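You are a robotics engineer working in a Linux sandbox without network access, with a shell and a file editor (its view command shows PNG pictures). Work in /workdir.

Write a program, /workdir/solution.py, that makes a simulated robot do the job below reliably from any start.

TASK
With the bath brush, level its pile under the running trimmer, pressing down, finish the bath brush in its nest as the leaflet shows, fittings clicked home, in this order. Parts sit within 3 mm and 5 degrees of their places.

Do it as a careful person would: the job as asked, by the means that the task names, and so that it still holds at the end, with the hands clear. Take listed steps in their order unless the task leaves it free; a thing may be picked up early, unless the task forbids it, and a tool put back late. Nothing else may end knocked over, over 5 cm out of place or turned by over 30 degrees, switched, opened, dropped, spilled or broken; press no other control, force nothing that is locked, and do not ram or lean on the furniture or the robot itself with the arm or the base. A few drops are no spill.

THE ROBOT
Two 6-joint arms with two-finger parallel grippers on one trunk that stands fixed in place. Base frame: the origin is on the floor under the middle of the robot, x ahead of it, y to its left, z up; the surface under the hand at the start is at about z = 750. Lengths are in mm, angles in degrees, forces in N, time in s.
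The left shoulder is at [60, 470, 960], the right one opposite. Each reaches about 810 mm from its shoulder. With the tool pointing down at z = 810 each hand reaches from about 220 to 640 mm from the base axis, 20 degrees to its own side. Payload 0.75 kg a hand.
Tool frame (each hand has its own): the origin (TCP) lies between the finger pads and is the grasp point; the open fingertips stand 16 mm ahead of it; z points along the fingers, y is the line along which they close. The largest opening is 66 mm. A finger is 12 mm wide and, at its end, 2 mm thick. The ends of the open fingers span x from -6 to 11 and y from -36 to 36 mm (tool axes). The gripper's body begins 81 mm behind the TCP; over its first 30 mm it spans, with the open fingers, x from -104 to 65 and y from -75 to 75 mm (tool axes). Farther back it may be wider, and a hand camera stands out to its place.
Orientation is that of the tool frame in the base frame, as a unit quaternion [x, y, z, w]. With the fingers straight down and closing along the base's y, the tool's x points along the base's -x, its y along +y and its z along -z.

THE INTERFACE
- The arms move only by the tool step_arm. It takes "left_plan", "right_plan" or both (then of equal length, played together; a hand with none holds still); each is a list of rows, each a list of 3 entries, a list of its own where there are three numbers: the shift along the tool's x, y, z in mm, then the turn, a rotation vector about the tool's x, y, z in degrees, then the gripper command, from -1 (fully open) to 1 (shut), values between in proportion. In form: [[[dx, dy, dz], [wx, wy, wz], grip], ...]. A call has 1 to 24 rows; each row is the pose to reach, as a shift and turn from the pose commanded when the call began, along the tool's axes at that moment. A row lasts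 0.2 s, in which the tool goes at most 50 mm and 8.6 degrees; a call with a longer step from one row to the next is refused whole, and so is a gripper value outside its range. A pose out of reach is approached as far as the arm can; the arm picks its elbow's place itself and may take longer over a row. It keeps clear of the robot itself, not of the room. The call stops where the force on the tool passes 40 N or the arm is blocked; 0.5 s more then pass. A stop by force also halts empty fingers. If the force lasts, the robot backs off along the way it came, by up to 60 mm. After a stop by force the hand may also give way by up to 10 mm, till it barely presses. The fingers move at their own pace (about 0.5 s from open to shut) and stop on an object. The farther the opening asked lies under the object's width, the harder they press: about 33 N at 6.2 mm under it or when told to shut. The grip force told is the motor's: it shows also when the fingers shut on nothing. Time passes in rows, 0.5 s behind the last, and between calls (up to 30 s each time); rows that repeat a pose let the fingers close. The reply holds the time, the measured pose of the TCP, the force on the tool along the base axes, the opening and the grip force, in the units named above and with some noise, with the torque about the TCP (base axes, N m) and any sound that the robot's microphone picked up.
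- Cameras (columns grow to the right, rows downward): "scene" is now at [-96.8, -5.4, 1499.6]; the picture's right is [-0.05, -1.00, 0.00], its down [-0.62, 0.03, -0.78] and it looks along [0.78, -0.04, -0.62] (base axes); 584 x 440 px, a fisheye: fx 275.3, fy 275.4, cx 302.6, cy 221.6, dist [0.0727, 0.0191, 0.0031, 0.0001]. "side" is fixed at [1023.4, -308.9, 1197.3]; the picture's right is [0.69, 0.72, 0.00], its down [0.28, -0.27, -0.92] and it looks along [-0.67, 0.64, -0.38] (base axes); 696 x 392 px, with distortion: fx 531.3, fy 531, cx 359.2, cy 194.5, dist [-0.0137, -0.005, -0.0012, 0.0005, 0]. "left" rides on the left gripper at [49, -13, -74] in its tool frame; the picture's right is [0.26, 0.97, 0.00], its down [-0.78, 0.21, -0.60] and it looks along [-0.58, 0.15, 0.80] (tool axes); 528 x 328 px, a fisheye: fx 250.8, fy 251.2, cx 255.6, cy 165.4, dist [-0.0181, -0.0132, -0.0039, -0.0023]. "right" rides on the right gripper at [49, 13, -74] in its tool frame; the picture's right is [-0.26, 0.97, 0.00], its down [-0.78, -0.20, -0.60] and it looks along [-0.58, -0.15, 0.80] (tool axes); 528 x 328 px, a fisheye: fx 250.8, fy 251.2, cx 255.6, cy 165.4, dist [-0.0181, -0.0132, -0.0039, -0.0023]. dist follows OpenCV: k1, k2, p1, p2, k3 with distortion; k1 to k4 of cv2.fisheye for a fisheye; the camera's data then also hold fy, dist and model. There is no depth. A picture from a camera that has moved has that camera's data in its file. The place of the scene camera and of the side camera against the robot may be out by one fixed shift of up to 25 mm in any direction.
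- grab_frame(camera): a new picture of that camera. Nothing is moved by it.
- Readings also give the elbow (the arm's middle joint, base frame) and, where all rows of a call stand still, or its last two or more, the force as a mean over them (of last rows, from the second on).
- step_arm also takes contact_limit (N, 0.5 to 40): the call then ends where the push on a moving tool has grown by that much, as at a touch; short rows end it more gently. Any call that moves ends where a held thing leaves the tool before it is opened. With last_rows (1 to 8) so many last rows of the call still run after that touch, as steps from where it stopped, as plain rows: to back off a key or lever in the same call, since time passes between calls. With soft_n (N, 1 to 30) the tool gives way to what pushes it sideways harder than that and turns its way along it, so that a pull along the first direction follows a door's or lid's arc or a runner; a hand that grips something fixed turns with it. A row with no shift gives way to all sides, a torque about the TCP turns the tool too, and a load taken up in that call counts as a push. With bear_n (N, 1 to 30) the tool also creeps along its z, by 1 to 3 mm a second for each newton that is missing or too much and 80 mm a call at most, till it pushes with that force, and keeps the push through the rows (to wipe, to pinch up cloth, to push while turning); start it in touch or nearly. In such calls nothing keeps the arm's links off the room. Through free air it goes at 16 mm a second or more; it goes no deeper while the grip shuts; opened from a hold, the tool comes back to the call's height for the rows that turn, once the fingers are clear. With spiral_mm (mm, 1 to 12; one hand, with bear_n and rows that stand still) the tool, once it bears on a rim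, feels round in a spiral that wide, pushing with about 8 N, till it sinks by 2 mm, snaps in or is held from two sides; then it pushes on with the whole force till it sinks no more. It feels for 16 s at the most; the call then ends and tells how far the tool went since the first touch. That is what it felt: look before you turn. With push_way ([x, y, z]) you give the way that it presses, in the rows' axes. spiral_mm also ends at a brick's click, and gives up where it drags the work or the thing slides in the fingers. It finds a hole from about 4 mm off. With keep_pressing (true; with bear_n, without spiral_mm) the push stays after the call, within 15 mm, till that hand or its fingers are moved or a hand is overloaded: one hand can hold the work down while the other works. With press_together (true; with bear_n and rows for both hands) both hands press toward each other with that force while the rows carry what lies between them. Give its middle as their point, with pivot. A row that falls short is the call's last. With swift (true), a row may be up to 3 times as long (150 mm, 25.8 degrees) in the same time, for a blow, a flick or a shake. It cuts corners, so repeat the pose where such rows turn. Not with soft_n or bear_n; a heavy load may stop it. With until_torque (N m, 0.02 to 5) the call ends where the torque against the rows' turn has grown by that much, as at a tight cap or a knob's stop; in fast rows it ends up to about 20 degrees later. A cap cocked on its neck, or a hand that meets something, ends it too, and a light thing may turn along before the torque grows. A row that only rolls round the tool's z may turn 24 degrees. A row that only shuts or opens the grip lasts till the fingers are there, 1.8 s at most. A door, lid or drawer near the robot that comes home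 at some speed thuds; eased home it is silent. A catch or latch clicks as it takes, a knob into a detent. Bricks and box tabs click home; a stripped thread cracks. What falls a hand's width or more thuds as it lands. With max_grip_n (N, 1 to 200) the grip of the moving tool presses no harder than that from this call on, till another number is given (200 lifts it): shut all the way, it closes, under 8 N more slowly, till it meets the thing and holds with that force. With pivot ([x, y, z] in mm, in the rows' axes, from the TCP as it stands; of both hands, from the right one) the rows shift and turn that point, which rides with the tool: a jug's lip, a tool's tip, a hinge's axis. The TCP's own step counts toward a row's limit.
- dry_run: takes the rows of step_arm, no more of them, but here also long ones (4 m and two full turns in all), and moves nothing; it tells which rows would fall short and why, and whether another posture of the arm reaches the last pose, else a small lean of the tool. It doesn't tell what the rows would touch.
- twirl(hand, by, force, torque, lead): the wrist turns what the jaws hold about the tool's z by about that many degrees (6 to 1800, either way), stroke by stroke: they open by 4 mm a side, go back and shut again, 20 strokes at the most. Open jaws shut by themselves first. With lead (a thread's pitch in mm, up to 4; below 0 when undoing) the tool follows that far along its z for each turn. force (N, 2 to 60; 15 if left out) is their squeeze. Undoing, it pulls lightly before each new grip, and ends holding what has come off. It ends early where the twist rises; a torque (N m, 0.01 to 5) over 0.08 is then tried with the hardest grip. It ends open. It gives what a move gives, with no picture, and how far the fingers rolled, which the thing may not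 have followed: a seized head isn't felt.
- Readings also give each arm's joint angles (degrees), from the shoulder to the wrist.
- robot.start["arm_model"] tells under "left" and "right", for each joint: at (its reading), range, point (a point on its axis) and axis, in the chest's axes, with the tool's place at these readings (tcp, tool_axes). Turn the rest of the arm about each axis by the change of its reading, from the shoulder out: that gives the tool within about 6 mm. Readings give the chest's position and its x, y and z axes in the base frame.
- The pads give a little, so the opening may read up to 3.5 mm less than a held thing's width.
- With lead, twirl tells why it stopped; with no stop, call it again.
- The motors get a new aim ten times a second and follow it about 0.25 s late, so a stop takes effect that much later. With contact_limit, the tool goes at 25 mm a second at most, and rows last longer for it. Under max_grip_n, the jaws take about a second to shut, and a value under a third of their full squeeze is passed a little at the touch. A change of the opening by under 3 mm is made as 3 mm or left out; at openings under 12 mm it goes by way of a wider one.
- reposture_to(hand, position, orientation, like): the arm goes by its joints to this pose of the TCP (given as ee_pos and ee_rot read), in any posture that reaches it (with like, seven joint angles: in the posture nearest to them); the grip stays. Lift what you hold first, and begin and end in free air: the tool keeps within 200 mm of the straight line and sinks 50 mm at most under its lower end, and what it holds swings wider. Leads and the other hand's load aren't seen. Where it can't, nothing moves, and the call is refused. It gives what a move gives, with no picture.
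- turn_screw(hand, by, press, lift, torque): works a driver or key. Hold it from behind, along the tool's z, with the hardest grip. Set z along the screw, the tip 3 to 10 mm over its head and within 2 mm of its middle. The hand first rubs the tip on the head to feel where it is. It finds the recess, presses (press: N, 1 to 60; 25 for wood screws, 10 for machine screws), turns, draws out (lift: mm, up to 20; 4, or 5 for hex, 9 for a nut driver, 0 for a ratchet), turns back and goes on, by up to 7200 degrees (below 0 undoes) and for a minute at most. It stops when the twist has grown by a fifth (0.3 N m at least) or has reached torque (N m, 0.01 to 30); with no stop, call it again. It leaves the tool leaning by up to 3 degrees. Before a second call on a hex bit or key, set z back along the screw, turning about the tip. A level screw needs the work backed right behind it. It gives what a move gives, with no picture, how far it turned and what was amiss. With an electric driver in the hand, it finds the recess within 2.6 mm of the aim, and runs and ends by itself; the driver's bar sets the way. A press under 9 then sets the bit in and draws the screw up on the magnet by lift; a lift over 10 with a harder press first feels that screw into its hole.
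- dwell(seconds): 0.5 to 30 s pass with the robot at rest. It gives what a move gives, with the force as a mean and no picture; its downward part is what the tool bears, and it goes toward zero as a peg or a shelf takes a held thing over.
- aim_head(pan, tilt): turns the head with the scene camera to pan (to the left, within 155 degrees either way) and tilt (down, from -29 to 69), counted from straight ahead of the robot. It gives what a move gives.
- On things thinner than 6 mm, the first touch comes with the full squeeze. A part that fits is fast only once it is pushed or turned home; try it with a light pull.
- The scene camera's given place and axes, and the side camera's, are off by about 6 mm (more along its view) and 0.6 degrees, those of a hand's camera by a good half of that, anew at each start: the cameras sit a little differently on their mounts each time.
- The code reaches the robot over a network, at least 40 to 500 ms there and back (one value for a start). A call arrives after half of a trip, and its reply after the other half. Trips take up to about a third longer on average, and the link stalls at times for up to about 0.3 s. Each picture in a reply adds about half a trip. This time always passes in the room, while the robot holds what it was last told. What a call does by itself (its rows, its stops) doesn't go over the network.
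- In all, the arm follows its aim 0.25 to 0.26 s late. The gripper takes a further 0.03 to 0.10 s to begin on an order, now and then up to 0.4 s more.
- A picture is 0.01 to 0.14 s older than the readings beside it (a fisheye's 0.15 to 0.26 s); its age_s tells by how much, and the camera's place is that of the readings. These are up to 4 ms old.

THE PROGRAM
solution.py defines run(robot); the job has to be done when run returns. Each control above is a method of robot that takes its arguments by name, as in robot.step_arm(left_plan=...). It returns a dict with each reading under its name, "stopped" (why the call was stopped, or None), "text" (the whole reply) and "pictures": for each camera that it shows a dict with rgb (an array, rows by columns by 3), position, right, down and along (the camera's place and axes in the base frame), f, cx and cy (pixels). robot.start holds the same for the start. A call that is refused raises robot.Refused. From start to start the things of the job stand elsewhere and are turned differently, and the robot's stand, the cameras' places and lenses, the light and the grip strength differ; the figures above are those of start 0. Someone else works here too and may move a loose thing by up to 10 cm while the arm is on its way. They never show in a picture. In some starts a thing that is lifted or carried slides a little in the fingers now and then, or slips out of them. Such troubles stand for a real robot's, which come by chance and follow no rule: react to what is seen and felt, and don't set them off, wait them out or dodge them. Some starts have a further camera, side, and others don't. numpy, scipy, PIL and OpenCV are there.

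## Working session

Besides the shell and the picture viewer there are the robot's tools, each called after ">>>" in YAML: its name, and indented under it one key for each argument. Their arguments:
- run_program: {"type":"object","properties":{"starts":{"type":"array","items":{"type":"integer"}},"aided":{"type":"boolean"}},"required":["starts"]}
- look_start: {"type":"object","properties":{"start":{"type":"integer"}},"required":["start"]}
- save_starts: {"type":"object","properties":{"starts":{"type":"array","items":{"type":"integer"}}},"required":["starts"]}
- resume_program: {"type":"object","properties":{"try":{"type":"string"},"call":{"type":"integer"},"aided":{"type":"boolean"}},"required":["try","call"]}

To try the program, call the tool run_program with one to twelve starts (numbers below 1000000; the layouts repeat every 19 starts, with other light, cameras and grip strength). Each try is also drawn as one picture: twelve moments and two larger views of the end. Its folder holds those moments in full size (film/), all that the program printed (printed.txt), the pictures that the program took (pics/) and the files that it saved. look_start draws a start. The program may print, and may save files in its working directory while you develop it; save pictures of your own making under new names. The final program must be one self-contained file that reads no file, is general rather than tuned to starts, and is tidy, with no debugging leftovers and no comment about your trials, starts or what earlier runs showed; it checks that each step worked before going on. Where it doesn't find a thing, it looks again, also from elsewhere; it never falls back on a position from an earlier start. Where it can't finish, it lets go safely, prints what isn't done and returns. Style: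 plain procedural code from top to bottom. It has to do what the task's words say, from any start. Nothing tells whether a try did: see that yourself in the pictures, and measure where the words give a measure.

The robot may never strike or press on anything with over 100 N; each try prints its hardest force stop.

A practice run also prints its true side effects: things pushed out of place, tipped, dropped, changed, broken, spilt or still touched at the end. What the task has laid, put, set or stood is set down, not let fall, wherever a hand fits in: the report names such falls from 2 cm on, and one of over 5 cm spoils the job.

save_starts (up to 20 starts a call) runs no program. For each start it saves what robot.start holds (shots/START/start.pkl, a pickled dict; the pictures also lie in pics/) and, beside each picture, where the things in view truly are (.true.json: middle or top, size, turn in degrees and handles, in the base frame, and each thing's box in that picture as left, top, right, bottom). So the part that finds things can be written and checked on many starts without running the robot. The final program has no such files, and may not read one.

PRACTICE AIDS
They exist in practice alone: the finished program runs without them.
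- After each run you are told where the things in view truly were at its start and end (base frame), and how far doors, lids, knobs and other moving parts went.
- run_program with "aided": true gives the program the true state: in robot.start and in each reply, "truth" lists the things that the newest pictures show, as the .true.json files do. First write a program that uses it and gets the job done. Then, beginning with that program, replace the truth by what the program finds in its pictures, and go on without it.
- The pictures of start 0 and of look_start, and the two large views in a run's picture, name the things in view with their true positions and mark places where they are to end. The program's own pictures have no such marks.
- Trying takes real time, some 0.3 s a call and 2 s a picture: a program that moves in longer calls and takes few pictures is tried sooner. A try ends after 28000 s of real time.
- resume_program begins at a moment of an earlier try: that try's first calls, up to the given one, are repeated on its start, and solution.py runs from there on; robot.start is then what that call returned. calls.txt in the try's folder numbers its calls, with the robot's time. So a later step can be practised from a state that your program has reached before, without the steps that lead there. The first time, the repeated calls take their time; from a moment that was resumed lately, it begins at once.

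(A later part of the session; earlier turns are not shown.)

View /workdir/runs/002_start1/pics/000_scene.png

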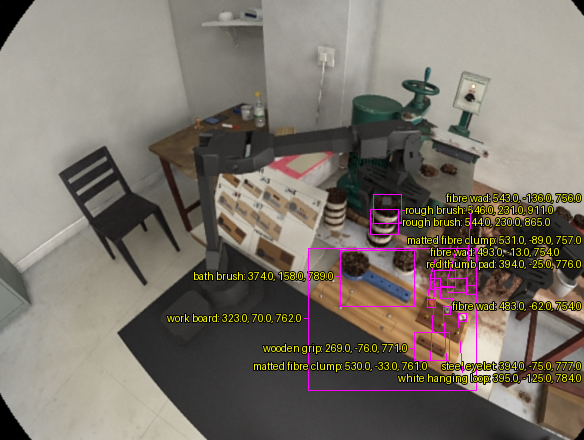

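```bash
cd /workdir && mkdir -p v && cat > crop.py <<'E'
import sys
from PIL import Image
# crop.py src dst x0 y0 x1 y1 scale
s,d=sys.argv[1:3]
im=Image.open(s).convert('RGB')
if len(sys.argv)>4:
    b=[int(a) for a in sys.argv[3:7]]; k=float(sys.argv[7]); im=im.crop(b)
else: k=float(sys.argv[3])
im.resize((int(im.width*k),int(im.height*k)),Image.LANCZOS).save(d)
E
python3 crop.py shots/0/pics/000_scene.png v/a.png 20 60 360 360 4
python3 crop.py shots/0/pics/000_side.png v/b.png 2
python3 crop.py shots/0/pics/000_left.png v/c.png 2.5
python3 - <<'E'
import json,pickle,glob
for s in range(19):
    d=pickle.load(open(f'shots/{s}/start.pkl','rb'))
    T={}
    for f in glob.glob(f'shots/{s}/pics/*.true.json'):
        for t in json.load(open(f))['things']:
            T[(t['name'],tuple(t['centre']))]=t
    print(s,list(d['pictures']),d['left_ee_pos'],d['right_ee_pos'],d['head pan, tilt'],d['chest position'])
    for k,t in sorted(T.items()):
        if 'fibre' in k[0]: continue
        print('    ',k,t.get('size'),t.get('yaw'),{a:b for a,b in t.items() if a not in('name','centre','size','yaw','box','tilt')})
E
```

```text
0 ['scene', 'right', 'left', 'side'] [335.5, 289.5, 1013.4] [346.4, -56.7, 960.6] [-2.8, 38.4] [-0.1, -0.2, 960.1]
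     ('bath brush', (465.0, 252.0, 789.0)) [238.0, 84.0, 46.0] -89.0 {'foot_top_z': [766.0, 812.0]}
     ('brass rivet', (431.0, 69.0, 780.0)) [12.0, 12.0, 28.0] -89.0 {'foot_top_z': [766.0, 794.0]}
     ('brass rivet', (432.0, -31.0, 780.0)) [12.0, 12.0, 28.0] -89.0 {'foot_top_z': [766.0, 794.0]}
     ('brass rivet', (432.0, 19.0, 780.0)) [12.0, 12.0, 28.0] -89.0 {'foot_top_z': [766.0, 794.0]}
     ('red thumb pad', (486.0, 70.0, 776.0)) [20.0, 20.0, 20.0] -89.0 {'foot_top_z': [766.0, 786.0]}
     ('rough brush', (642.0, 329.0, 819.0)) [84.0, 84.0, 46.0] -40.0 {'foot_top_z': [796.0, 842.0]}
     ('rough brush', (644.0, 330.0, 865.0)) [84.0, 84.0, 46.0] 10.0 {'foot_top_z': [842.0, 888.0]}
     ('rough brush', (646.0, 331.0, 911.0)) [84.0, 84.0, 46.0] 60.0 {'foot_top_z': [888.0, 934.0]}
     ('steel eyelet', (487.0, 20.0, 777.0)) [18.0, 18.0, 23.0] -89.0 {'foot_top_z': [766.0, 789.0]}
     ('white hanging loop', (487.0, -31.0, 784.0)) [23.0, 12.0, 36.0] -89.0 {'foot_top_z': [766.0, 802.0]}
     ('wooden grip', (362.0, 18.0, 771.0)) [84.0, 24.0, 11.0] -89.0 {'foot_top_z': [766.0, 777.0]}
     ('work board', (414.0, 163.0, 762.0)) [460.0, 220.0, 24.0] -89.0 {'foot_top_z': [750.0, 774.0]}
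1 ['scene', 'right', 'left', 'side'] [310.6, 170.5, 1075.0] [329.3, -126.3, 1017.7] [36.8, 44.4] [-0.1, 0.2, 960.1]
     ('bath brush', (374.0, 158.0, 789.0)) [238.0, 84.0, 46.0] -89.0 {'foot_top_z': [766.0, 812.0]}
     ('brass rivet', (339.0, -75.0, 780.0)) [12.0, 12.0, 28.0] -89.0 {'foot_top_z': [766.0, 794.0]}
     ('brass rivet', (339.0, -25.0, 780.0)) [12.0, 12.0, 28.0] -89.0 {'foot_top_z': [766.0, 794.0]}
     ('brass rivet', (340.0, -125.0, 780.0)) [12.0, 12.0, 28.0] -89.0 {'foot_top_z': [766.0, 794.0]}
     ('red thumb pad', (394.0, -25.0, 776.0)) [20.0, 20.0, 20.0] -89.0 {'foot_top_z': [766.0, 786.0]}
     ('rough brush', (544.0, 230.0, 865.0)) [84.0, 84.0, 46.0] 10.0 {'foot_top_z': [842.0, 888.0]}
     ('rough brush', (546.0, 231.0, 911.0)) [84.0, 84.0, 46.0] 60.0 {'foot_top_z': [888.0, 934.0]}
     ('steel eyelet', (394.0, -75.0, 777.0)) [18.0, 18.0, 23.0] -89.0 {'foot_top_z': [766.0, 789.0]}
     ('white hanging loop', (395.0, -125.0, 784.0)) [23.0, 12.0, 36.0] -89.0 {'foot_top_z': [766.0, 802.0]}
     ('wooden grip', (269.0, -76.0, 771.0)) [84.0, 24.0, 11.0] -89.0 {'foot_top_z': [766.0, 777.0]}
     ('work board', (323.0, 70.0, 762.0)) [460.0, 220.0, 24.0] -89.0 {'foot_top_z': [750.0, 774.0]}
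2 ['scene', 'right', 'left', 'side'] [338.2, 103.8, 1027.7] [304.9, -179.7, 1065.8] [12.6, 68.8] [0.0, 0.1, 960.2]
     ('bath brush', (417.0, 127.0, 789.0)) [238.0, 84.0, 46.0] -91.0 {'foot_top_z': [766.0, 812.0]}
     ('brass rivet', (373.0, -155.0, 780.0)) [12.0, 12.0, 28.0] -91.0 {'foot_top_z': [766.0, 794.0]}
     ('brass rivet', (374.0, -105.0, 780.0)) [12.0, 12.0, 28.0] -91.0 {'foot_top_z': [766.0, 794.0]}
     ('brass rivet', (375.0, -55.0, 780.0)) [12.0, 12.0, 28.0] -91.0 {'foot_top_z': [766.0, 794.0]}
     ('red thumb pad', (430.0, -57.0, 776.0)) [20.0, 20.0, 20.0] -91.0 {'foot_top_z': [766.0, 786.0]}
     ('rough brush', (575.0, 57.0, 773.0)) [84.0, 84.0, 46.0] 8.0 {'foot_top_z': [750.0, 796.0]}
     ('rough brush', (589.0, 178.0, 773.0)) [84.0, 84.0, 46.0] -90.0 {'foot_top_z': [750.0, 796.0]}
     ('rough brush', (592.0, 179.0, 819.0)) [84.0, 84.0, 46.0] -40.0 {'foot_top_z': [796.0, 842.0]}
     ('rough brush', (594.0, 180.0, 865.0)) [84.0, 84.0, 46.0] 10.0 {'foot_top_z': [842.0, 888.0]}
     ('rough brush', (596.0, 181.0, 911.0)) [84.0, 84.0, 46.0] 60.0 {'foot_top_z': [888.0, 934.0]}
     ('steel eyelet', (429.0, -106.0, 777.0)) [18.0, 18.0, 23.0] -91.0 {'foot_top_z': [766.0, 789.0]}
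     ('white hanging loop', (428.0, -157.0, 784.0)) [23.0, 12.0, 36.0] -91.0 {'foot_top_z': [766.0, 802.0]}
     ('wooden grip', (304.0, -104.0, 771.0)) [84.0, 24.0, 11.0] -91.0 {'foot_top_z': [766.0, 777.0]}
     ('work board', (363.0, 40.0, 762.0)) [460.0, 220.0, 24.0] -91.0 {'foot_top_z': [750.0, 774.0]}
3 ['scene', 'right', 'left', 'side'] [371.4, 191.1, 985.8] [393.7, -198.6, 982.2] [37.0, 68.8] [0.0, 0.1, 960.0]
     ('bath brush', (403.0, 164.0, 789.0)) [238.0, 84.0, 46.0] -89.0 {'foot_top_z': [766.0, 812.0]}
     ('brass rivet', (369.0, -19.0, 780.0)) [12.0, 12.0, 28.0] -89.0 {'foot_top_z': [766.0, 794.0]}
     ('brass rivet', (370.0, -69.0, 780.0)) [12.0, 12.0, 28.0] -89.0 {'foot_top_z': [766.0, 794.0]}
     ('brass rivet', (371.0, -119.0, 780.0)) [12.0, 12.0, 28.0] -89.0 {'foot_top_z': [766.0, 794.0]}
     ('red thumb pad', (424.0, -18.0, 776.0)) [20.0, 20.0, 20.0] -89.0 {'foot_top_z': [766.0, 786.0]}
     ('rough brush', (563.0, 106.0, 773.0)) [84.0, 84.0, 46.0] 2.0 {'foot_top_z': [750.0, 796.0]}
     ('rough brush', (589.0, 228.0, 773.0)) [84.0, 84.0, 46.0] -90.0 {'foot_top_z': [750.0, 796.0]}
     ('rough brush', (592.0, 229.0, 819.0)) [84.0, 84.0, 46.0] -40.0 {'foot_top_z': [796.0, 842.0]}
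     ('rough brush', (594.0, 230.0, 865.0)) [84.0, 84.0, 46.0] 10.0 {'foot_top_z': [842.0, 888.0]}
     ('rough brush', (596.0, 231.0, 911.0)) [84.0, 84.0, 46.0] 60.0 {'foot_top_z': [888.0, 934.0]}
     ('steel eyelet', (425.0, -68.0, 777.0)) [18.0, 18.0, 23.0] -89.0 {'foot_top_z': [766.0, 789.0]}
     ('white hanging loop', (426.0, -119.0, 784.0)) [23.0, 12.0, 36.0] -89.0 {'foot_top_z': [766.0, 802.0]}
     ('wooden grip', (300.0, -70.0, 771.0)) [84.0, 24.0, 11.0] -89.0 {'foot_top_z': [766.0, 777.0]}
     ('work board', (352.0, 76.0, 762.0)) [460.0, 220.0, 24.0] -89.0 {'foot_top_z': [750.0, 774.0]}
4 ['scene', 'right', 'left', 'side'] [364.4, 203.5, 1010.3] [342.4, -82.3, 1011.6] [17.7, 67.9] [-0.1, 0.0, 959.9]
     ('bath brush', (407.0, 192.0, 789.0)) [238.0, 84.0, 46.0] -86.0 {'foot_top_z': [766.0, 812.0]}
     ('brass rivet', (383.0, 7.0, 780.0)) [12.0, 12.0, 28.0] -86.0 {'foot_top_z': [766.0, 794.0]}
     ('brass rivet', (387.0, -43.0, 780.0)) [12.0, 12.0, 28.0] -86.0 {'foot_top_z': [766.0, 794.0]}
     ('brass rivet', (391.0, -93.0, 780.0)) [12.0, 12.0, 28.0] -86.0 {'foot_top_z': [766.0, 794.0]}
     ('red thumb pad', (438.0, 11.0, 776.0)) [20.0, 20.0, 20.0] -86.0 {'foot_top_z': [766.0, 786.0]}
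     ('rough brush', (550.0, 110.0, 773.0)) [84.0, 84.0, 46.0] 1.0 {'foot_top_z': [750.0, 796.0]}
     ('rough brush', (589.0, 228.0, 773.0)) [84.0, 84.0, 46.0] -90.0 {'foot_top_z': [750.0, 796.0]}
     ('rough brush', (592.0, 229.0, 819.0)) [84.0, 84.0, 46.0] -40.0 {'foot_top_z': [796.0, 842.0]}
     ('rough brush', (594.0, 230.0, 865.0)) [84.0, 84.0, 46.0] 10.0 {'foot_top_z': [842.0, 888.0]}
     ('rough brush', (596.0, 231.0, 911.0)) [84.0, 84.0, 46.0] 60.0 {'foot_top_z': [888.0, 934.0]}
     ('steel eyelet', (442.0, -39.0, 777.0)) [18.0, 18.0, 23.0] -86.0 {'foot_top_z': [766.0, 789.0]}
     ('white hanging loop', (446.0, -89.0, 784.0)) [23.0, 12.0, 36.0] -86.0 {'foot_top_z': [766.0, 802.0]}
     ('wooden grip', (317.0, -48.0, 771.0)) [84.0, 24.0, 11.0] -86.0 {'foot_top_z': [766.0, 777.0]}
     ('work board', (362.0, 100.0, 762.0)) [460.0, 220.0, 24.0] -86.0 {'foot_top_z': [750.0, 774.0]}
5 ['scene', 'right', 'left', 'side'] [344.1, 76.8, 1015.8] [406.1, -372.0, 1073.8] [-3.5, 61.9] [0.0, 0.1, 960.0]
     ('bath brush', (447.0, 31.0, 789.0)) [238.0, 84.0, 46.0] -89.0 {'foot_top_z': [766.0, 812.0]}
     ('brass rivet', (414.0, -153.0, 780.0)) [12.0, 12.0, 28.0] -89.0 {'foot_top_z': [766.0, 794.0]}
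     ('brass rivet', (415.0, -203.0, 780.0)) [12.0, 12.0, 28.0] -89.0 {'foot_top_z': [766.0, 794.0]}
     ('brass rivet', (416.0, -253.0, 780.0)) [12.0, 12.0, 28.0] -89.0 {'foot_top_z': [766.0, 794.0]}
     ('red thumb pad', (469.0, -151.0, 776.0)) [20.0, 20.0, 20.0] -89.0 {'foot_top_z': [766.0, 786.0]}
     ('rough brush', (602.0, 8.0, 773.0)) [84.0, 84.0, 46.0] 2.0 {'foot_top_z': [750.0, 796.0]}
     ('rough brush', (639.0, 128.0, 773.0)) [84.0, 84.0, 46.0] -90.0 {'foot_top_z': [750.0, 796.0]}
     ('rough brush', (642.0, 129.0, 819.0)) [84.0, 84.0, 46.0] -40.0 {'foot_top_z': [796.0, 842.0]}
     ('rough brush', (644.0, 130.0, 865.0)) [84.0, 84.0, 46.0] 10.0 {'foot_top_z': [842.0, 888.0]}
     ('rough brush', (646.0, 131.0, 911.0)) [84.0, 84.0, 46.0] 60.0 {'foot_top_z': [888.0, 934.0]}
     ('steel eyelet', (470.0, -201.0, 777.0)) [18.0, 18.0, 23.0] -89.0 {'foot_top_z': [766.0, 789.0]}
     ('trimmed brush', (637.0, 316.0, 869.0)) [84.0, 84.0, 34.0] 21.0 {'foot_top_z': [852.0, 886.0]}
     ('white hanging loop', (471.0, -252.0, 784.0)) [23.0, 12.0, 36.0] -89.0 {'foot_top_z': [766.0, 802.0]}
     ('wooden grip', (345.0, -204.0, 771.0)) [84.0, 24.0, 11.0] -89.0 {'foot_top_z': [766.0, 777.0]}
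     ('work board', (397.0, -58.0, 762.0)) [460.0, 220.0, 24.0] -89.0 {'foot_top_z': [750.0, 774.0]}
6 ['scene', 'right', 'left', 'side'] [317.5, 156.2, 1062.9] [317.8, -154.6, 1019.6] [-22.6, 39.7] [0.1, -0.0, 959.9]
     ('bath brush', (445.0, 157.0, 789.0)) [238.0, 84.0, 46.0] -89.0 {'foot_top_z': [766.0, 812.0]}
     ('brass rivet', (410.0, -26.0, 780.0)) [12.0, 12.0, 28.0] -89.0 {'foot_top_z': [766.0, 794.0]}
     ('brass rivet', (411.0, -126.0, 780.0)) [12.0, 12.0, 28.0] -89.0 {'foot_top_z': [766.0, 794.0]}
     ('brass rivet', (411.0, -76.0, 780.0)) [12.0, 12.0, 28.0] -89.0 {'foot_top_z': [766.0, 794.0]}
     ('red thumb pad', (465.0, -26.0, 776.0)) [20.0, 20.0, 20.0] -89.0 {'foot_top_z': [766.0, 786.0]}
     ('rough brush', (598.0, 105.0, 773.0)) [84.0, 84.0, 46.0] 0.0 {'foot_top_z': [750.0, 796.0]}
     ('rough brush', (642.0, 229.0, 819.0)) [84.0, 84.0, 46.0] -40.0 {'foot_top_z': [796.0, 842.0]}
     ('rough brush', (644.0, 230.0, 865.0)) [84.0, 84.0, 46.0] 10.0 {'foot_top_z': [842.0, 888.0]}
     ('rough brush', (646.0, 231.0, 911.0)) [84.0, 84.0, 46.0] 60.0 {'foot_top_z': [888.0, 934.0]}
     ('steel eyelet', (466.0, -76.0, 777.0)) [18.0, 18.0, 23.0] -89.0 {'foot_top_z': [766.0, 789.0]}
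     ('white hanging loop', (466.0, -126.0, 784.0)) [23.0, 12.0, 36.0] -89.0 {'foot_top_z': [766.0, 802.0]}
     ('wooden grip', (341.0, -77.0, 771.0)) [84.0, 24.0, 11.0] -89.0 {'foot_top_z': [766.0, 777.0]}
     ('work board', (394.0, 68.0, 762.0)) [460.0, 220.0, 24.0] -89.0 {'foot_top_z': [750.0, 774.0]}
7 ['scene', 'right', 'left', 'side'] [276.0, 87.6, 1066.8] [310.0, -169.9, 1080.0] [-16.8, 59.5] [-0.2, 0.0, 959.9]
     ('bath brush', (453.0, 113.0, 789.0)) [238.0, 84.0, 46.0] -92.0 {'foot_top_z': [766.0, 812.0]}
     ('brass rivet', (407.0, -169.0, 780.0)) [12.0, 12.0, 28.0] -92.0 {'foot_top_z': [766.0, 794.0]}
     ('brass rivet', (409.0, -119.0, 780.0)) [12.0, 12.0, 28.0] -92.0 {'foot_top_z': [766.0, 794.0]}
     ('brass rivet', (410.0, -69.0, 780.0)) [12.0, 12.0, 28.0] -92.0 {'foot_top_z': [766.0, 794.0]}
     ('red thumb pad', (465.0, -71.0, 776.0)) [20.0, 20.0, 20.0] -92.0 {'foot_top_z': [766.0, 786.0]}
     ('rough brush', (583.0, 55.0, 773.0)) [84.0, 84.0, 46.0] 3.0 {'foot_top_z': [750.0, 796.0]}
     ('rough brush', (642.0, 179.0, 819.0)) [84.0, 84.0, 46.0] -40.0 {'foot_top_z': [796.0, 842.0]}
     ('rough brush', (644.0, 180.0, 865.0)) [84.0, 84.0, 46.0] 10.0 {'foot_top_z': [842.0, 888.0]}
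     ('rough brush', (646.0, 181.0, 911.0)) [84.0, 84.0, 46.0] 60.0 {'foot_top_z': [888.0, 934.0]}
     ('steel eyelet', (464.0, -121.0, 777.0)) [18.0, 18.0, 23.0] -92.0 {'foot_top_z': [766.0, 789.0]}
     ('white hanging loop', (462.0, -171.0, 784.0)) [23.0, 12.0, 36.0] -92.0 {'foot_top_z': [766.0, 802.0]}
     ('wooden grip', (339.0, -117.0, 771.0)) [84.0, 24.0, 11.0] -92.0 {'foot_top_z': [766.0, 777.0]}
     ('work board', (398.0, 27.0, 762.0)) [460.0, 220.0, 24.0] -92.0 {'foot_top_z': [750.0, 774.0]}
8 ['scene', 'right', 'left', 'side'] [332.9, 119.6, 1041.4] [355.8, -218.9, 1057.4] [-23.5, 52.6] [-0.2, -0.0, 960.0]
     ('bath brush', (402.0, 135.0, 789.0)) [238.0, 84.0, 46.0] -88.0 {'foot_top_z': [766.0, 812.0]}
     ('brass rivet', (372.0, -50.0, 780.0)) [12.0, 12.0, 28.0] -88.0 {'foot_top_z': [766.0, 794.0]}
     ('brass rivet', (374.0, -100.0, 780.0)) [12.0, 12.0, 28.0] -88.0 {'foot_top_z': [766.0, 794.0]}
     ('brass rivet', (376.0, -150.0, 780.0)) [12.0, 12.0, 28.0] -88.0 {'foot_top_z': [766.0, 794.0]}
     ('red thumb pad', (427.0, -48.0, 776.0)) [20.0, 20.0, 20.0] -88.0 {'foot_top_z': [766.0, 786.0]}
     ('rough brush', (571.0, 104.0, 773.0)) [84.0, 84.0, 46.0] 1.0 {'foot_top_z': [750.0, 796.0]}
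     ('rough brush', (589.0, 228.0, 773.0)) [84.0, 84.0, 46.0] -90.0 {'foot_top_z': [750.0, 796.0]}
     ('rough brush', (592.0, 229.0, 819.0)) [84.0, 84.0, 46.0] -40.0 {'foot_top_z': [796.0, 842.0]}
     ('rough brush', (594.0, 230.0, 865.0)) [84.0, 84.0, 46.0] 10.0 {'foot_top_z': [842.0, 888.0]}
     ('rough brush', (596.0, 231.0, 911.0)) [84.0, 84.0, 46.0] 60.0 {'foot_top_z': [888.0, 934.0]}
     ('steel eyelet', (429.0, -98.0, 777.0)) [18.0, 18.0, 23.0] -88.0 {'foot_top_z': [766.0, 789.0]}
     ('white hanging loop', (431.0, -148.0, 784.0)) [23.0, 12.0, 36.0] -88.0 {'foot_top_z': [766.0, 802.0]}
     ('wooden grip', (304.0, -102.0, 771.0)) [84.0, 24.0, 11.0] -88.0 {'foot_top_z': [766.0, 777.0]}
     ('work board', (354.0, 45.0, 762.0)) [460.0, 220.0, 24.0] -88.0 {'foot_top_z': [750.0, 774.0]}
9 ['scene', 'right', 'left', 'side'] [337.2, 248.5, 1047.7] [343.2, -76.8, 1021.2] [14.1, 42.0] [-0.0, 0.0, 959.9]
     ('bath brush', (371.0, 226.0, 789.0)) [238.0, 84.0, 46.0] -91.0 {'foot_top_z': [766.0, 812.0]}
     ('brass rivet', (330.0, -56.0, 780.0)) [12.0, 12.0, 28.0] -91.0 {'foot_top_z': [766.0, 794.0]}
     ('brass rivet', (331.0, -6.0, 780.0)) [12.0, 12.0, 28.0] -91.0 {'foot_top_z': [766.0, 794.0]}
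     ('brass rivet', (332.0, 44.0, 780.0)) [12.0, 12.0, 28.0] -91.0 {'foot_top_z': [766.0, 794.0]}
     ('red thumb pad', (387.0, 43.0, 776.0)) [20.0, 20.0, 20.0] -91.0 {'foot_top_z': [766.0, 786.0]}
     ('rough brush', (542.0, 279.0, 819.0)) [84.0, 84.0, 46.0] -40.0 {'foot_top_z': [796.0, 842.0]}
     ('rough brush', (544.0, 280.0, 865.0)) [84.0, 84.0, 46.0] 10.0 {'foot_top_z': [842.0, 888.0]}
     ('rough brush', (546.0, 281.0, 911.0)) [84.0, 84.0, 46.0] 60.0 {'foot_top_z': [888.0, 934.0]}
     ('steel eyelet', (386.0, -7.0, 777.0)) [18.0, 18.0, 23.0] -91.0 {'foot_top_z': [766.0, 789.0]}
     ('white hanging loop', (385.0, -57.0, 784.0)) [23.0, 12.0, 36.0] -91.0 {'foot_top_z': [766.0, 802.0]}
     ('wooden grip', (261.0, -5.0, 771.0)) [84.0, 24.0, 11.0] -91.0 {'foot_top_z': [766.0, 777.0]}
     ('work board', (318.0, 139.0, 762.0)) [460.0, 220.0, 24.0] -91.0 {'foot_top_z': [750.0, 774.0]}
10 ['scene', 'right', 'left', 'side'] [339.6, 97.3, 999.1] [342.1, -240.3, 1021.3] [26.2, 68.8] [-0.1, 0.1, 960.1]
     ('bath brush', (444.0, 102.0, 789.0)) [238.0, 84.0, 46.0] -89.0 {'foot_top_z': [766.0, 812.0]}
     ('brass rivet', (410.0, -132.0, 780.0)) [12.0, 12.0, 28.0] -89.0 {'foot_top_z': [766.0, 794.0]}
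     ('brass rivet', (410.0, -82.0, 780.0)) [12.0, 12.0, 28.0] -89.0 {'foot_top_z': [766.0, 794.0]}
     ('brass rivet', (411.0, -182.0, 780.0)) [12.0, 12.0, 28.0] -89.0 {'foot_top_z': [766.0, 794.0]}
     ('red thumb pad', (465.0, -81.0, 776.0)) [20.0, 20.0, 20.0] -89.0 {'foot_top_z': [766.0, 786.0]}
     ('rough brush', (610.0, 56.0, 773.0)) [84.0, 84.0, 46.0] -11.0 {'foot_top_z': [750.0, 796.0]}
     ('rough brush', (639.0, 178.0, 773.0)) [84.0, 84.0, 46.0] -90.0 {'foot_top_z': [750.0, 796.0]}
     ('rough brush', (642.0, 179.0, 819.0)) [84.0, 84.0, 46.0] -40.0 {'foot_top_z': [796.0, 842.0]}
     ('rough brush', (644.0, 180.0, 865.0)) [84.0, 84.0, 46.0] 10.0 {'foot_top_z': [842.0, 888.0]}
     ('rough brush', (646.0, 181.0, 911.0)) [84.0, 84.0, 46.0] 60.0 {'foot_top_z': [888.0, 934.0]}
     ('steel eyelet', (465.0, -131.0, 777.0)) [18.0, 18.0, 23.0] -89.0 {'foot_top_z': [766.0, 789.0]}
     ('white hanging loop', (466.0, -181.0, 784.0)) [23.0, 12.0, 36.0] -89.0 {'foot_top_z': [766.0, 802.0]}
     ('wooden grip', (340.0, -133.0, 771.0)) [84.0, 24.0, 11.0] -89.0 {'foot_top_z': [766.0, 777.0]}
     ('work board', (394.0, 13.0, 762.0)) [460.0, 220.0, 24.0] -89.0 {'foot_top_z': [750.0, 774.0]}
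11 ['scene', 'right', 'left', 'side'] [429.9, 237.9, 993.5] [270.8, -102.1, 1075.4] [36.3, 68.8] [-0.1, -0.1, 960.0]
     ('bath brush', (460.0, 183.0, 789.0)) [238.0, 84.0, 46.0] -93.0 {'foot_top_z': [766.0, 812.0]}
     ('brass rivet', (408.0, -98.0, 780.0)) [12.0, 12.0, 28.0] -93.0 {'foot_top_z': [766.0, 794.0]}
     ('brass rivet', (411.0, -48.0, 780.0)) [12.0, 12.0, 28.0] -93.0 {'foot_top_z': [766.0, 794.0]}
     ('brass rivet', (414.0, 2.0, 780.0)) [12.0, 12.0, 28.0] -93.0 {'foot_top_z': [766.0, 794.0]}
     ('red thumb pad', (469.0, -1.0, 776.0)) [20.0, 20.0, 20.0] -93.0 {'foot_top_z': [766.0, 786.0]}
     ('rough brush', (585.0, 158.0, 773.0)) [84.0, 84.0, 46.0] -3.0 {'foot_top_z': [750.0, 796.0]}
     ('rough brush', (639.0, 278.0, 773.0)) [84.0, 84.0, 46.0] -90.0 {'foot_top_z': [750.0, 796.0]}
     ('rough brush', (642.0, 279.0, 819.0)) [84.0, 84.0, 46.0] -40.0 {'foot_top_z': [796.0, 842.0]}
     ('rough brush', (644.0, 280.0, 865.0)) [84.0, 84.0, 46.0] 10.0 {'foot_top_z': [842.0, 888.0]}
     ('rough brush', (646.0, 281.0, 911.0)) [84.0, 84.0, 46.0] 60.0 {'foot_top_z': [888.0, 934.0]}
     ('steel eyelet', (466.0, -51.0, 777.0)) [18.0, 18.0, 23.0] -93.0 {'foot_top_z': [766.0, 789.0]}
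     ('trimmed brush', (636.0, 465.0, 835.0)) [84.0, 84.0, 34.0] -16.0 {'foot_top_z': [818.0, 852.0]}
     ('trimmed brush', (637.0, 466.0, 869.0)) [84.0, 84.0, 34.0] 21.0 {'foot_top_z': [852.0, 886.0]}
     ('white hanging loop', (463.0, -101.0, 784.0)) [23.0, 12.0, 36.0] -93.0 {'foot_top_z': [766.0, 802.0]}
     ('wooden grip', (341.0, -44.0, 771.0)) [84.0, 24.0, 11.0] -93.0 {'foot_top_z': [766.0, 777.0]}
     ('work board', (404.0, 98.0, 762.0)) [460.0, 220.0, 24.0] -93.0 {'foot_top_z': [750.0, 774.0]}
12 ['scene', 'right', 'left', 'side'] [340.9, 92.6, 1021.4] [297.1, -192.7, 1088.1] [-22.0, 40.6] [0.0, 0.1, 960.2]
     ('bath brush', (399.0, 119.0, 789.0)) [238.0, 84.0, 46.0] -91.0 {'foot_top_z': [766.0, 812.0]}
     ('brass rivet', (357.0, -163.0, 780.0)) [12.0, 12.0, 28.0] -91.0 {'foot_top_z': [766.0, 794.0]}
     ('brass rivet', (358.0, -113.0, 780.0)) [12.0, 12.0, 28.0] -91.0 {'foot_top_z': [766.0, 794.0]}
     ('brass rivet', (359.0, -63.0, 780.0)) [12.0, 12.0, 28.0] -91.0 {'foot_top_z': [766.0, 794.0]}
     ('red thumb pad', (414.0, -64.0, 776.0)) [20.0, 20.0, 20.0] -91.0 {'foot_top_z': [766.0, 786.0]}
     ('rough brush', (547.0, 104.0, 773.0)) [84.0, 84.0, 46.0] -5.0 {'foot_top_z': [750.0, 796.0]}
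     ('rough brush', (592.0, 229.0, 819.0)) [84.0, 84.0, 46.0] -40.0 {'foot_top_z': [796.0, 842.0]}
     ('rough brush', (594.0, 230.0, 865.0)) [84.0, 84.0, 46.0] 10.0 {'foot_top_z': [842.0, 888.0]}
     ('rough brush', (596.0, 231.0, 911.0)) [84.0, 84.0, 46.0] 60.0 {'foot_top_z': [888.0, 934.0]}
     ('steel eyelet', (413.0, -114.0, 777.0)) [18.0, 18.0, 23.0] -91.0 {'foot_top_z': [766.0, 789.0]}
     ('white hanging loop', (412.0, -164.0, 784.0)) [23.0, 12.0, 36.0] -91.0 {'foot_top_z': [766.0, 802.0]}
     ('wooden grip', (288.0, -112.0, 771.0)) [84.0, 24.0, 11.0] -91.0 {'foot_top_z': [766.0, 777.0]}
     ('work board', (346.0, 32.0, 762.0)) [460.0, 220.0, 24.0] -91.0 {'foot_top_z': [750.0, 774.0]}
13 ['scene', 'right', 'left', 'side'] [351.4, 227.2, 1034.6] [342.9, -79.3, 1022.9] [41.0, 68.8] [0.0, -0.2, 959.9]
     ('bath brush', (368.0, 226.0, 789.0)) [238.0, 84.0, 46.0] -91.0 {'foot_top_z': [766.0, 812.0]}
     ('brass rivet', (326.0, -56.0, 780.0)) [12.0, 12.0, 28.0] -91.0 {'foot_top_z': [766.0, 794.0]}
     ('brass rivet', (327.0, -6.0, 780.0)) [12.0, 12.0, 28.0] -91.0 {'foot_top_z': [766.0, 794.0]}
     ('brass rivet', (328.0, 44.0, 780.0)) [12.0, 12.0, 28.0] -91.0 {'foot_top_z': [766.0, 794.0]}
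     ('red thumb pad', (383.0, 43.0, 776.0)) [20.0, 20.0, 20.0] -91.0 {'foot_top_z': [766.0, 786.0]}
     ('rough brush', (510.0, 156.0, 773.0)) [84.0, 84.0, 46.0] -1.0 {'foot_top_z': [750.0, 796.0]}
     ('rough brush', (542.0, 279.0, 819.0)) [84.0, 84.0, 46.0] -40.0 {'foot_top_z': [796.0, 842.0]}
     ('rough brush', (544.0, 280.0, 865.0)) [84.0, 84.0, 46.0] 10.0 {'foot_top_z': [842.0, 888.0]}
     ('rough brush', (546.0, 281.0, 911.0)) [84.0, 84.0, 46.0] 60.0 {'foot_top_z': [888.0, 934.0]}
     ('steel eyelet', (382.0, -7.0, 777.0)) [18.0, 18.0, 23.0] -91.0 {'foot_top_z': [766.0, 789.0]}
     ('white hanging loop', (381.0, -58.0, 784.0)) [23.0, 12.0, 36.0] -91.0 {'foot_top_z': [766.0, 802.0]}
     ('wooden grip', (257.0, -5.0, 771.0)) [84.0, 24.0, 11.0] -91.0 {'foot_top_z': [766.0, 777.0]}
     ('work board', (315.0, 139.0, 762.0)) [460.0, 220.0, 24.0] -91.0 {'foot_top_z': [750.0, 774.0]}
14 ['scene', 'right', 'left', 'side'] [348.4, 55.1, 1016.7] [443.8, -394.3, 1043.0] [4.1, 50.1] [0.1, 0.0, 960.1]
     ('bath brush', (416.0, 61.0, 789.0)) [238.0, 84.0, 46.0] -88.0 {'foot_top_z': [766.0, 812.0]}
     ('brass rivet', (384.0, -123.0, 780.0)) [12.0, 12.0, 28.0] -88.0 {'foot_top_z': [766.0, 794.0]}
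     ('brass rivet', (385.0, -173.0, 780.0)) [12.0, 12.0, 28.0] -88.0 {'foot_top_z': [766.0, 794.0]}
     ('brass rivet', (387.0, -223.0, 780.0)) [12.0, 12.0, 28.0] -88.0 {'foot_top_z': [766.0, 794.0]}
     ('red thumb pad', (439.0, -122.0, 776.0)) [20.0, 20.0, 20.0] -88.0 {'foot_top_z': [766.0, 786.0]}
     ('rough brush', (556.0, 57.0, 773.0)) [84.0, 84.0, 46.0] -2.0 {'foot_top_z': [750.0, 796.0]}
     ('rough brush', (589.0, 178.0, 773.0)) [84.0, 84.0, 46.0] -90.0 {'foot_top_z': [750.0, 796.0]}
     ('rough brush', (592.0, 179.0, 819.0)) [84.0, 84.0, 46.0] -40.0 {'foot_top_z': [796.0, 842.0]}
     ('rough brush', (594.0, 180.0, 865.0)) [84.0, 84.0, 46.0] 10.0 {'foot_top_z': [842.0, 888.0]}
     ('rough brush', (596.0, 181.0, 911.0)) [84.0, 84.0, 46.0] 60.0 {'foot_top_z': [888.0, 934.0]}
     ('steel eyelet', (440.0, -172.0, 777.0)) [18.0, 18.0, 23.0] -88.0 {'foot_top_z': [766.0, 789.0]}
     ('white hanging loop', (442.0, -222.0, 784.0)) [23.0, 12.0, 36.0] -88.0 {'foot_top_z': [766.0, 802.0]}
     ('wooden grip', (315.0, -175.0, 771.0)) [84.0, 24.0, 11.0] -88.0 {'foot_top_z': [766.0, 777.0]}
     ('work board', (366.0, -29.0, 762.0)) [460.0, 220.0, 24.0] -88.0 {'foot_top_z': [750.0, 774.0]}
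15 ['scene', 'right', 'left', 'side'] [295.6, 369.7, 1024.6] [350.5, 10.6, 960.3] [23.6, 68.8] [-0.0, -0.0, 960.0]
     ('bath brush', (262.0, 25.0, 789.0)) [238.0, 84.0, 46.0] 89.0 {'foot_top_z': [766.0, 812.0]}
     ('brass rivet', (301.0, 207.0, 780.0)) [12.0, 12.0, 28.0] 89.0 {'foot_top_z': [766.0, 794.0]}
     ('brass rivet', (302.0, 257.0, 780.0)) [12.0, 12.0, 28.0] 89.0 {'foot_top_z': [766.0, 794.0]}
     ('brass rivet', (302.0, 307.0, 780.0)) [12.0, 12.0, 28.0] 89.0 {'foot_top_z': [766.0, 794.0]}
     ('red thumb pad', (246.0, 208.0, 776.0)) [20.0, 20.0, 20.0] 89.0 {'foot_top_z': [766.0, 786.0]}
     ('rough brush', (498.0, 151.0, 773.0)) [84.0, 84.0, 46.0] -2.0 {'foot_top_z': [750.0, 796.0]}
     ('steel eyelet', (247.0, 258.0, 777.0)) [18.0, 18.0, 23.0] 89.0 {'foot_top_z': [766.0, 789.0]}
     ('white hanging loop', (247.0, 308.0, 784.0)) [23.0, 12.0, 36.0] 89.0 {'foot_top_z': [766.0, 802.0]}
     ('wooden grip', (372.0, 257.0, 771.0)) [84.0, 24.0, 11.0] 89.0 {'foot_top_z': [766.0, 777.0]}
     ('work board', (315.0, 112.0, 762.0)) [460.0, 220.0, 24.0] 89.0 {'foot_top_z': [750.0, 774.0]}
16 ['scene', 'right', 'left', 'side'] [260.9, 126.7, 1078.9] [322.8, -142.5, 1055.7] [32.7, 47.1] [0.1, -0.0, 960.0]
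     ('bath brush', (412.0, 166.0, 789.0)) [238.0, 84.0, 46.0] -92.0 {'foot_top_z': [766.0, 812.0]}
     ('brass rivet', (363.0, -115.0, 780.0)) [12.0, 12.0, 28.0] -92.0 {'foot_top_z': [766.0, 794.0]}
     ('brass rivet', (365.0, -65.0, 780.0)) [12.0, 12.0, 28.0] -92.0 {'foot_top_z': [766.0, 794.0]}
     ('brass rivet', (367.0, -15.0, 780.0)) [12.0, 12.0, 28.0] -92.0 {'foot_top_z': [766.0, 794.0]}
     ('red thumb pad', (422.0, -18.0, 776.0)) [20.0, 20.0, 20.0] -92.0 {'foot_top_z': [766.0, 786.0]}
     ('rough brush', (594.0, 230.0, 865.0)) [84.0, 84.0, 46.0] 10.0 {'foot_top_z': [842.0, 888.0]}
     ('rough brush', (596.0, 231.0, 911.0)) [84.0, 84.0, 46.0] 60.0 {'foot_top_z': [888.0, 934.0]}
     ('steel eyelet', (420.0, -68.0, 777.0)) [18.0, 18.0, 23.0] -92.0 {'foot_top_z': [766.0, 789.0]}
     ('white hanging loop', (418.0, -118.0, 784.0)) [23.0, 12.0, 36.0] -92.0 {'foot_top_z': [766.0, 802.0]}
     ('wooden grip', (295.0, -62.0, 771.0)) [84.0, 24.0, 11.0] -92.0 {'foot_top_z': [766.0, 777.0]}
     ('work board', (356.0, 80.0, 762.0)) [460.0, 220.0, 24.0] -92.0 {'foot_top_z': [750.0, 774.0]}
17 ['scene', 'right', 'left', 'side'] [325.2, 138.7, 1013.3] [326.7, -133.8, 1013.1] [-14.9, 57.5] [-0.2, -0.0, 960.1]
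     ('bath brush', (292.0, -142.0, 789.0)) [238.0, 84.0, 46.0] 90.0 {'foot_top_z': [766.0, 812.0]}
     ('brass rivet', (329.0, 41.0, 780.0)) [12.0, 12.0, 28.0] 90.0 {'foot_top_z': [766.0, 794.0]}
     ('brass rivet', (329.0, 91.0, 780.0)) [12.0, 12.0, 28.0] 90.0 {'foot_top_z': [766.0, 794.0]}
     ('brass rivet', (330.0, 141.0, 780.0)) [12.0, 12.0, 28.0] 90.0 {'foot_top_z': [766.0, 794.0]}
     ('red thumb pad', (274.0, 42.0, 776.0)) [20.0, 20.0, 20.0] 90.0 {'foot_top_z': [766.0, 786.0]}
     ('rough brush', (589.0, 128.0, 773.0)) [84.0, 84.0, 46.0] -90.0 {'foot_top_z': [750.0, 796.0]}
     ('rough brush', (592.0, 129.0, 819.0)) [84.0, 84.0, 46.0] -40.0 {'foot_top_z': [796.0, 842.0]}
     ('rough brush', (594.0, 130.0, 865.0)) [84.0, 84.0, 46.0] 10.0 {'foot_top_z': [842.0, 888.0]}
     ('rough brush', (596.0, 131.0, 911.0)) [84.0, 84.0, 46.0] 60.0 {'foot_top_z': [888.0, 934.0]}
     ('steel eyelet', (274.0, 92.0, 777.0)) [18.0, 18.0, 23.0] 90.0 {'foot_top_z': [766.0, 789.0]}
     ('trimmed brush', (587.0, 316.0, 869.0)) [84.0, 84.0, 34.0] 21.0 {'foot_top_z': [852.0, 886.0]}
     ('white hanging loop', (275.0, 142.0, 784.0)) [23.0, 12.0, 36.0] 90.0 {'foot_top_z': [766.0, 802.0]}
     ('wooden grip', (399.0, 91.0, 771.0)) [84.0, 24.0, 11.0] 90.0 {'foot_top_z': [766.0, 777.0]}
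     ('work board', (344.0, -54.0, 762.0)) [460.0, 220.0, 24.0] 90.0 {'foot_top_z': [750.0, 774.0]}
18 ['scene', 'right', 'left', 'side'] [337.2, 248.4, 1066.9] [279.1, -71.1, 1060.3] [-11.1, 31.5] [-0.2, 0.1, 960.0]
     ('bath brush', (452.0, 246.0, 789.0)) [238.0, 84.0, 46.0] -90.0 {'foot_top_z': [766.0, 812.0]}
     ('brass rivet', (414.0, -36.0, 780.0)) [12.0, 12.0, 28.0] -90.0 {'foot_top_z': [766.0, 794.0]}
     ('brass rivet', (414.0, 14.0, 780.0)) [12.0, 12.0, 28.0] -90.0 {'foot_top_z': [766.0, 794.0]}
     ('brass rivet', (414.0, 64.0, 780.0)) [12.0, 12.0, 28.0] -90.0 {'foot_top_z': [766.0, 794.0]}
     ('red thumb pad', (469.0, 63.0, 776.0)) [20.0, 20.0, 20.0] -90.0 {'foot_top_z': [766.0, 786.0]}
     ('rough brush', (599.0, 150.0, 773.0)) [84.0, 84.0, 46.0] 2.0 {'foot_top_z': [750.0, 796.0]}
     ('rough brush', (639.0, 278.0, 773.0)) [84.0, 84.0, 46.0] -90.0 {'foot_top_z': [750.0, 796.0]}
     ('rough brush', (642.0, 279.0, 819.0)) [84.0, 84.0, 46.0] -40.0 {'foot_top_z': [796.0, 842.0]}
     ('rough brush', (644.0, 280.0, 865.0)) [84.0, 84.0, 46.0] 10.0 {'foot_top_z': [842.0, 888.0]}
     ('rough brush', (646.0, 281.0, 911.0)) [84.0, 84.0, 46.0] 60.0 {'foot_top_z': [888.0, 934.0]}
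     ('steel eyelet', (469.0, 13.0, 777.0)) [18.0, 18.0, 23.0] -90.0 {'foot_top_z': [766.0, 789.0]}
     ('trimmed brush', (637.0, 466.0, 869.0)) [84.0, 84.0, 34.0] 21.0 {'foot_top_z': [852.0, 886.0]}
     ('white hanging loop', (469.0, -37.0, 784.0)) [23.0, 12.0, 36.0] -90.0 {'foot_top_z': [766.0, 802.0]}
     ('wooden grip', (344.0, 14.0, 771.0)) [84.0, 24.0, 11.0] -90.0 {'foot_top_z': [766.0, 777.0]}
     ('work board', (399.0, 159.0, 762.0)) [460.0, 220.0, 24.0] -90.0 {'foot_top_z': [750.0, 774.0]}
```

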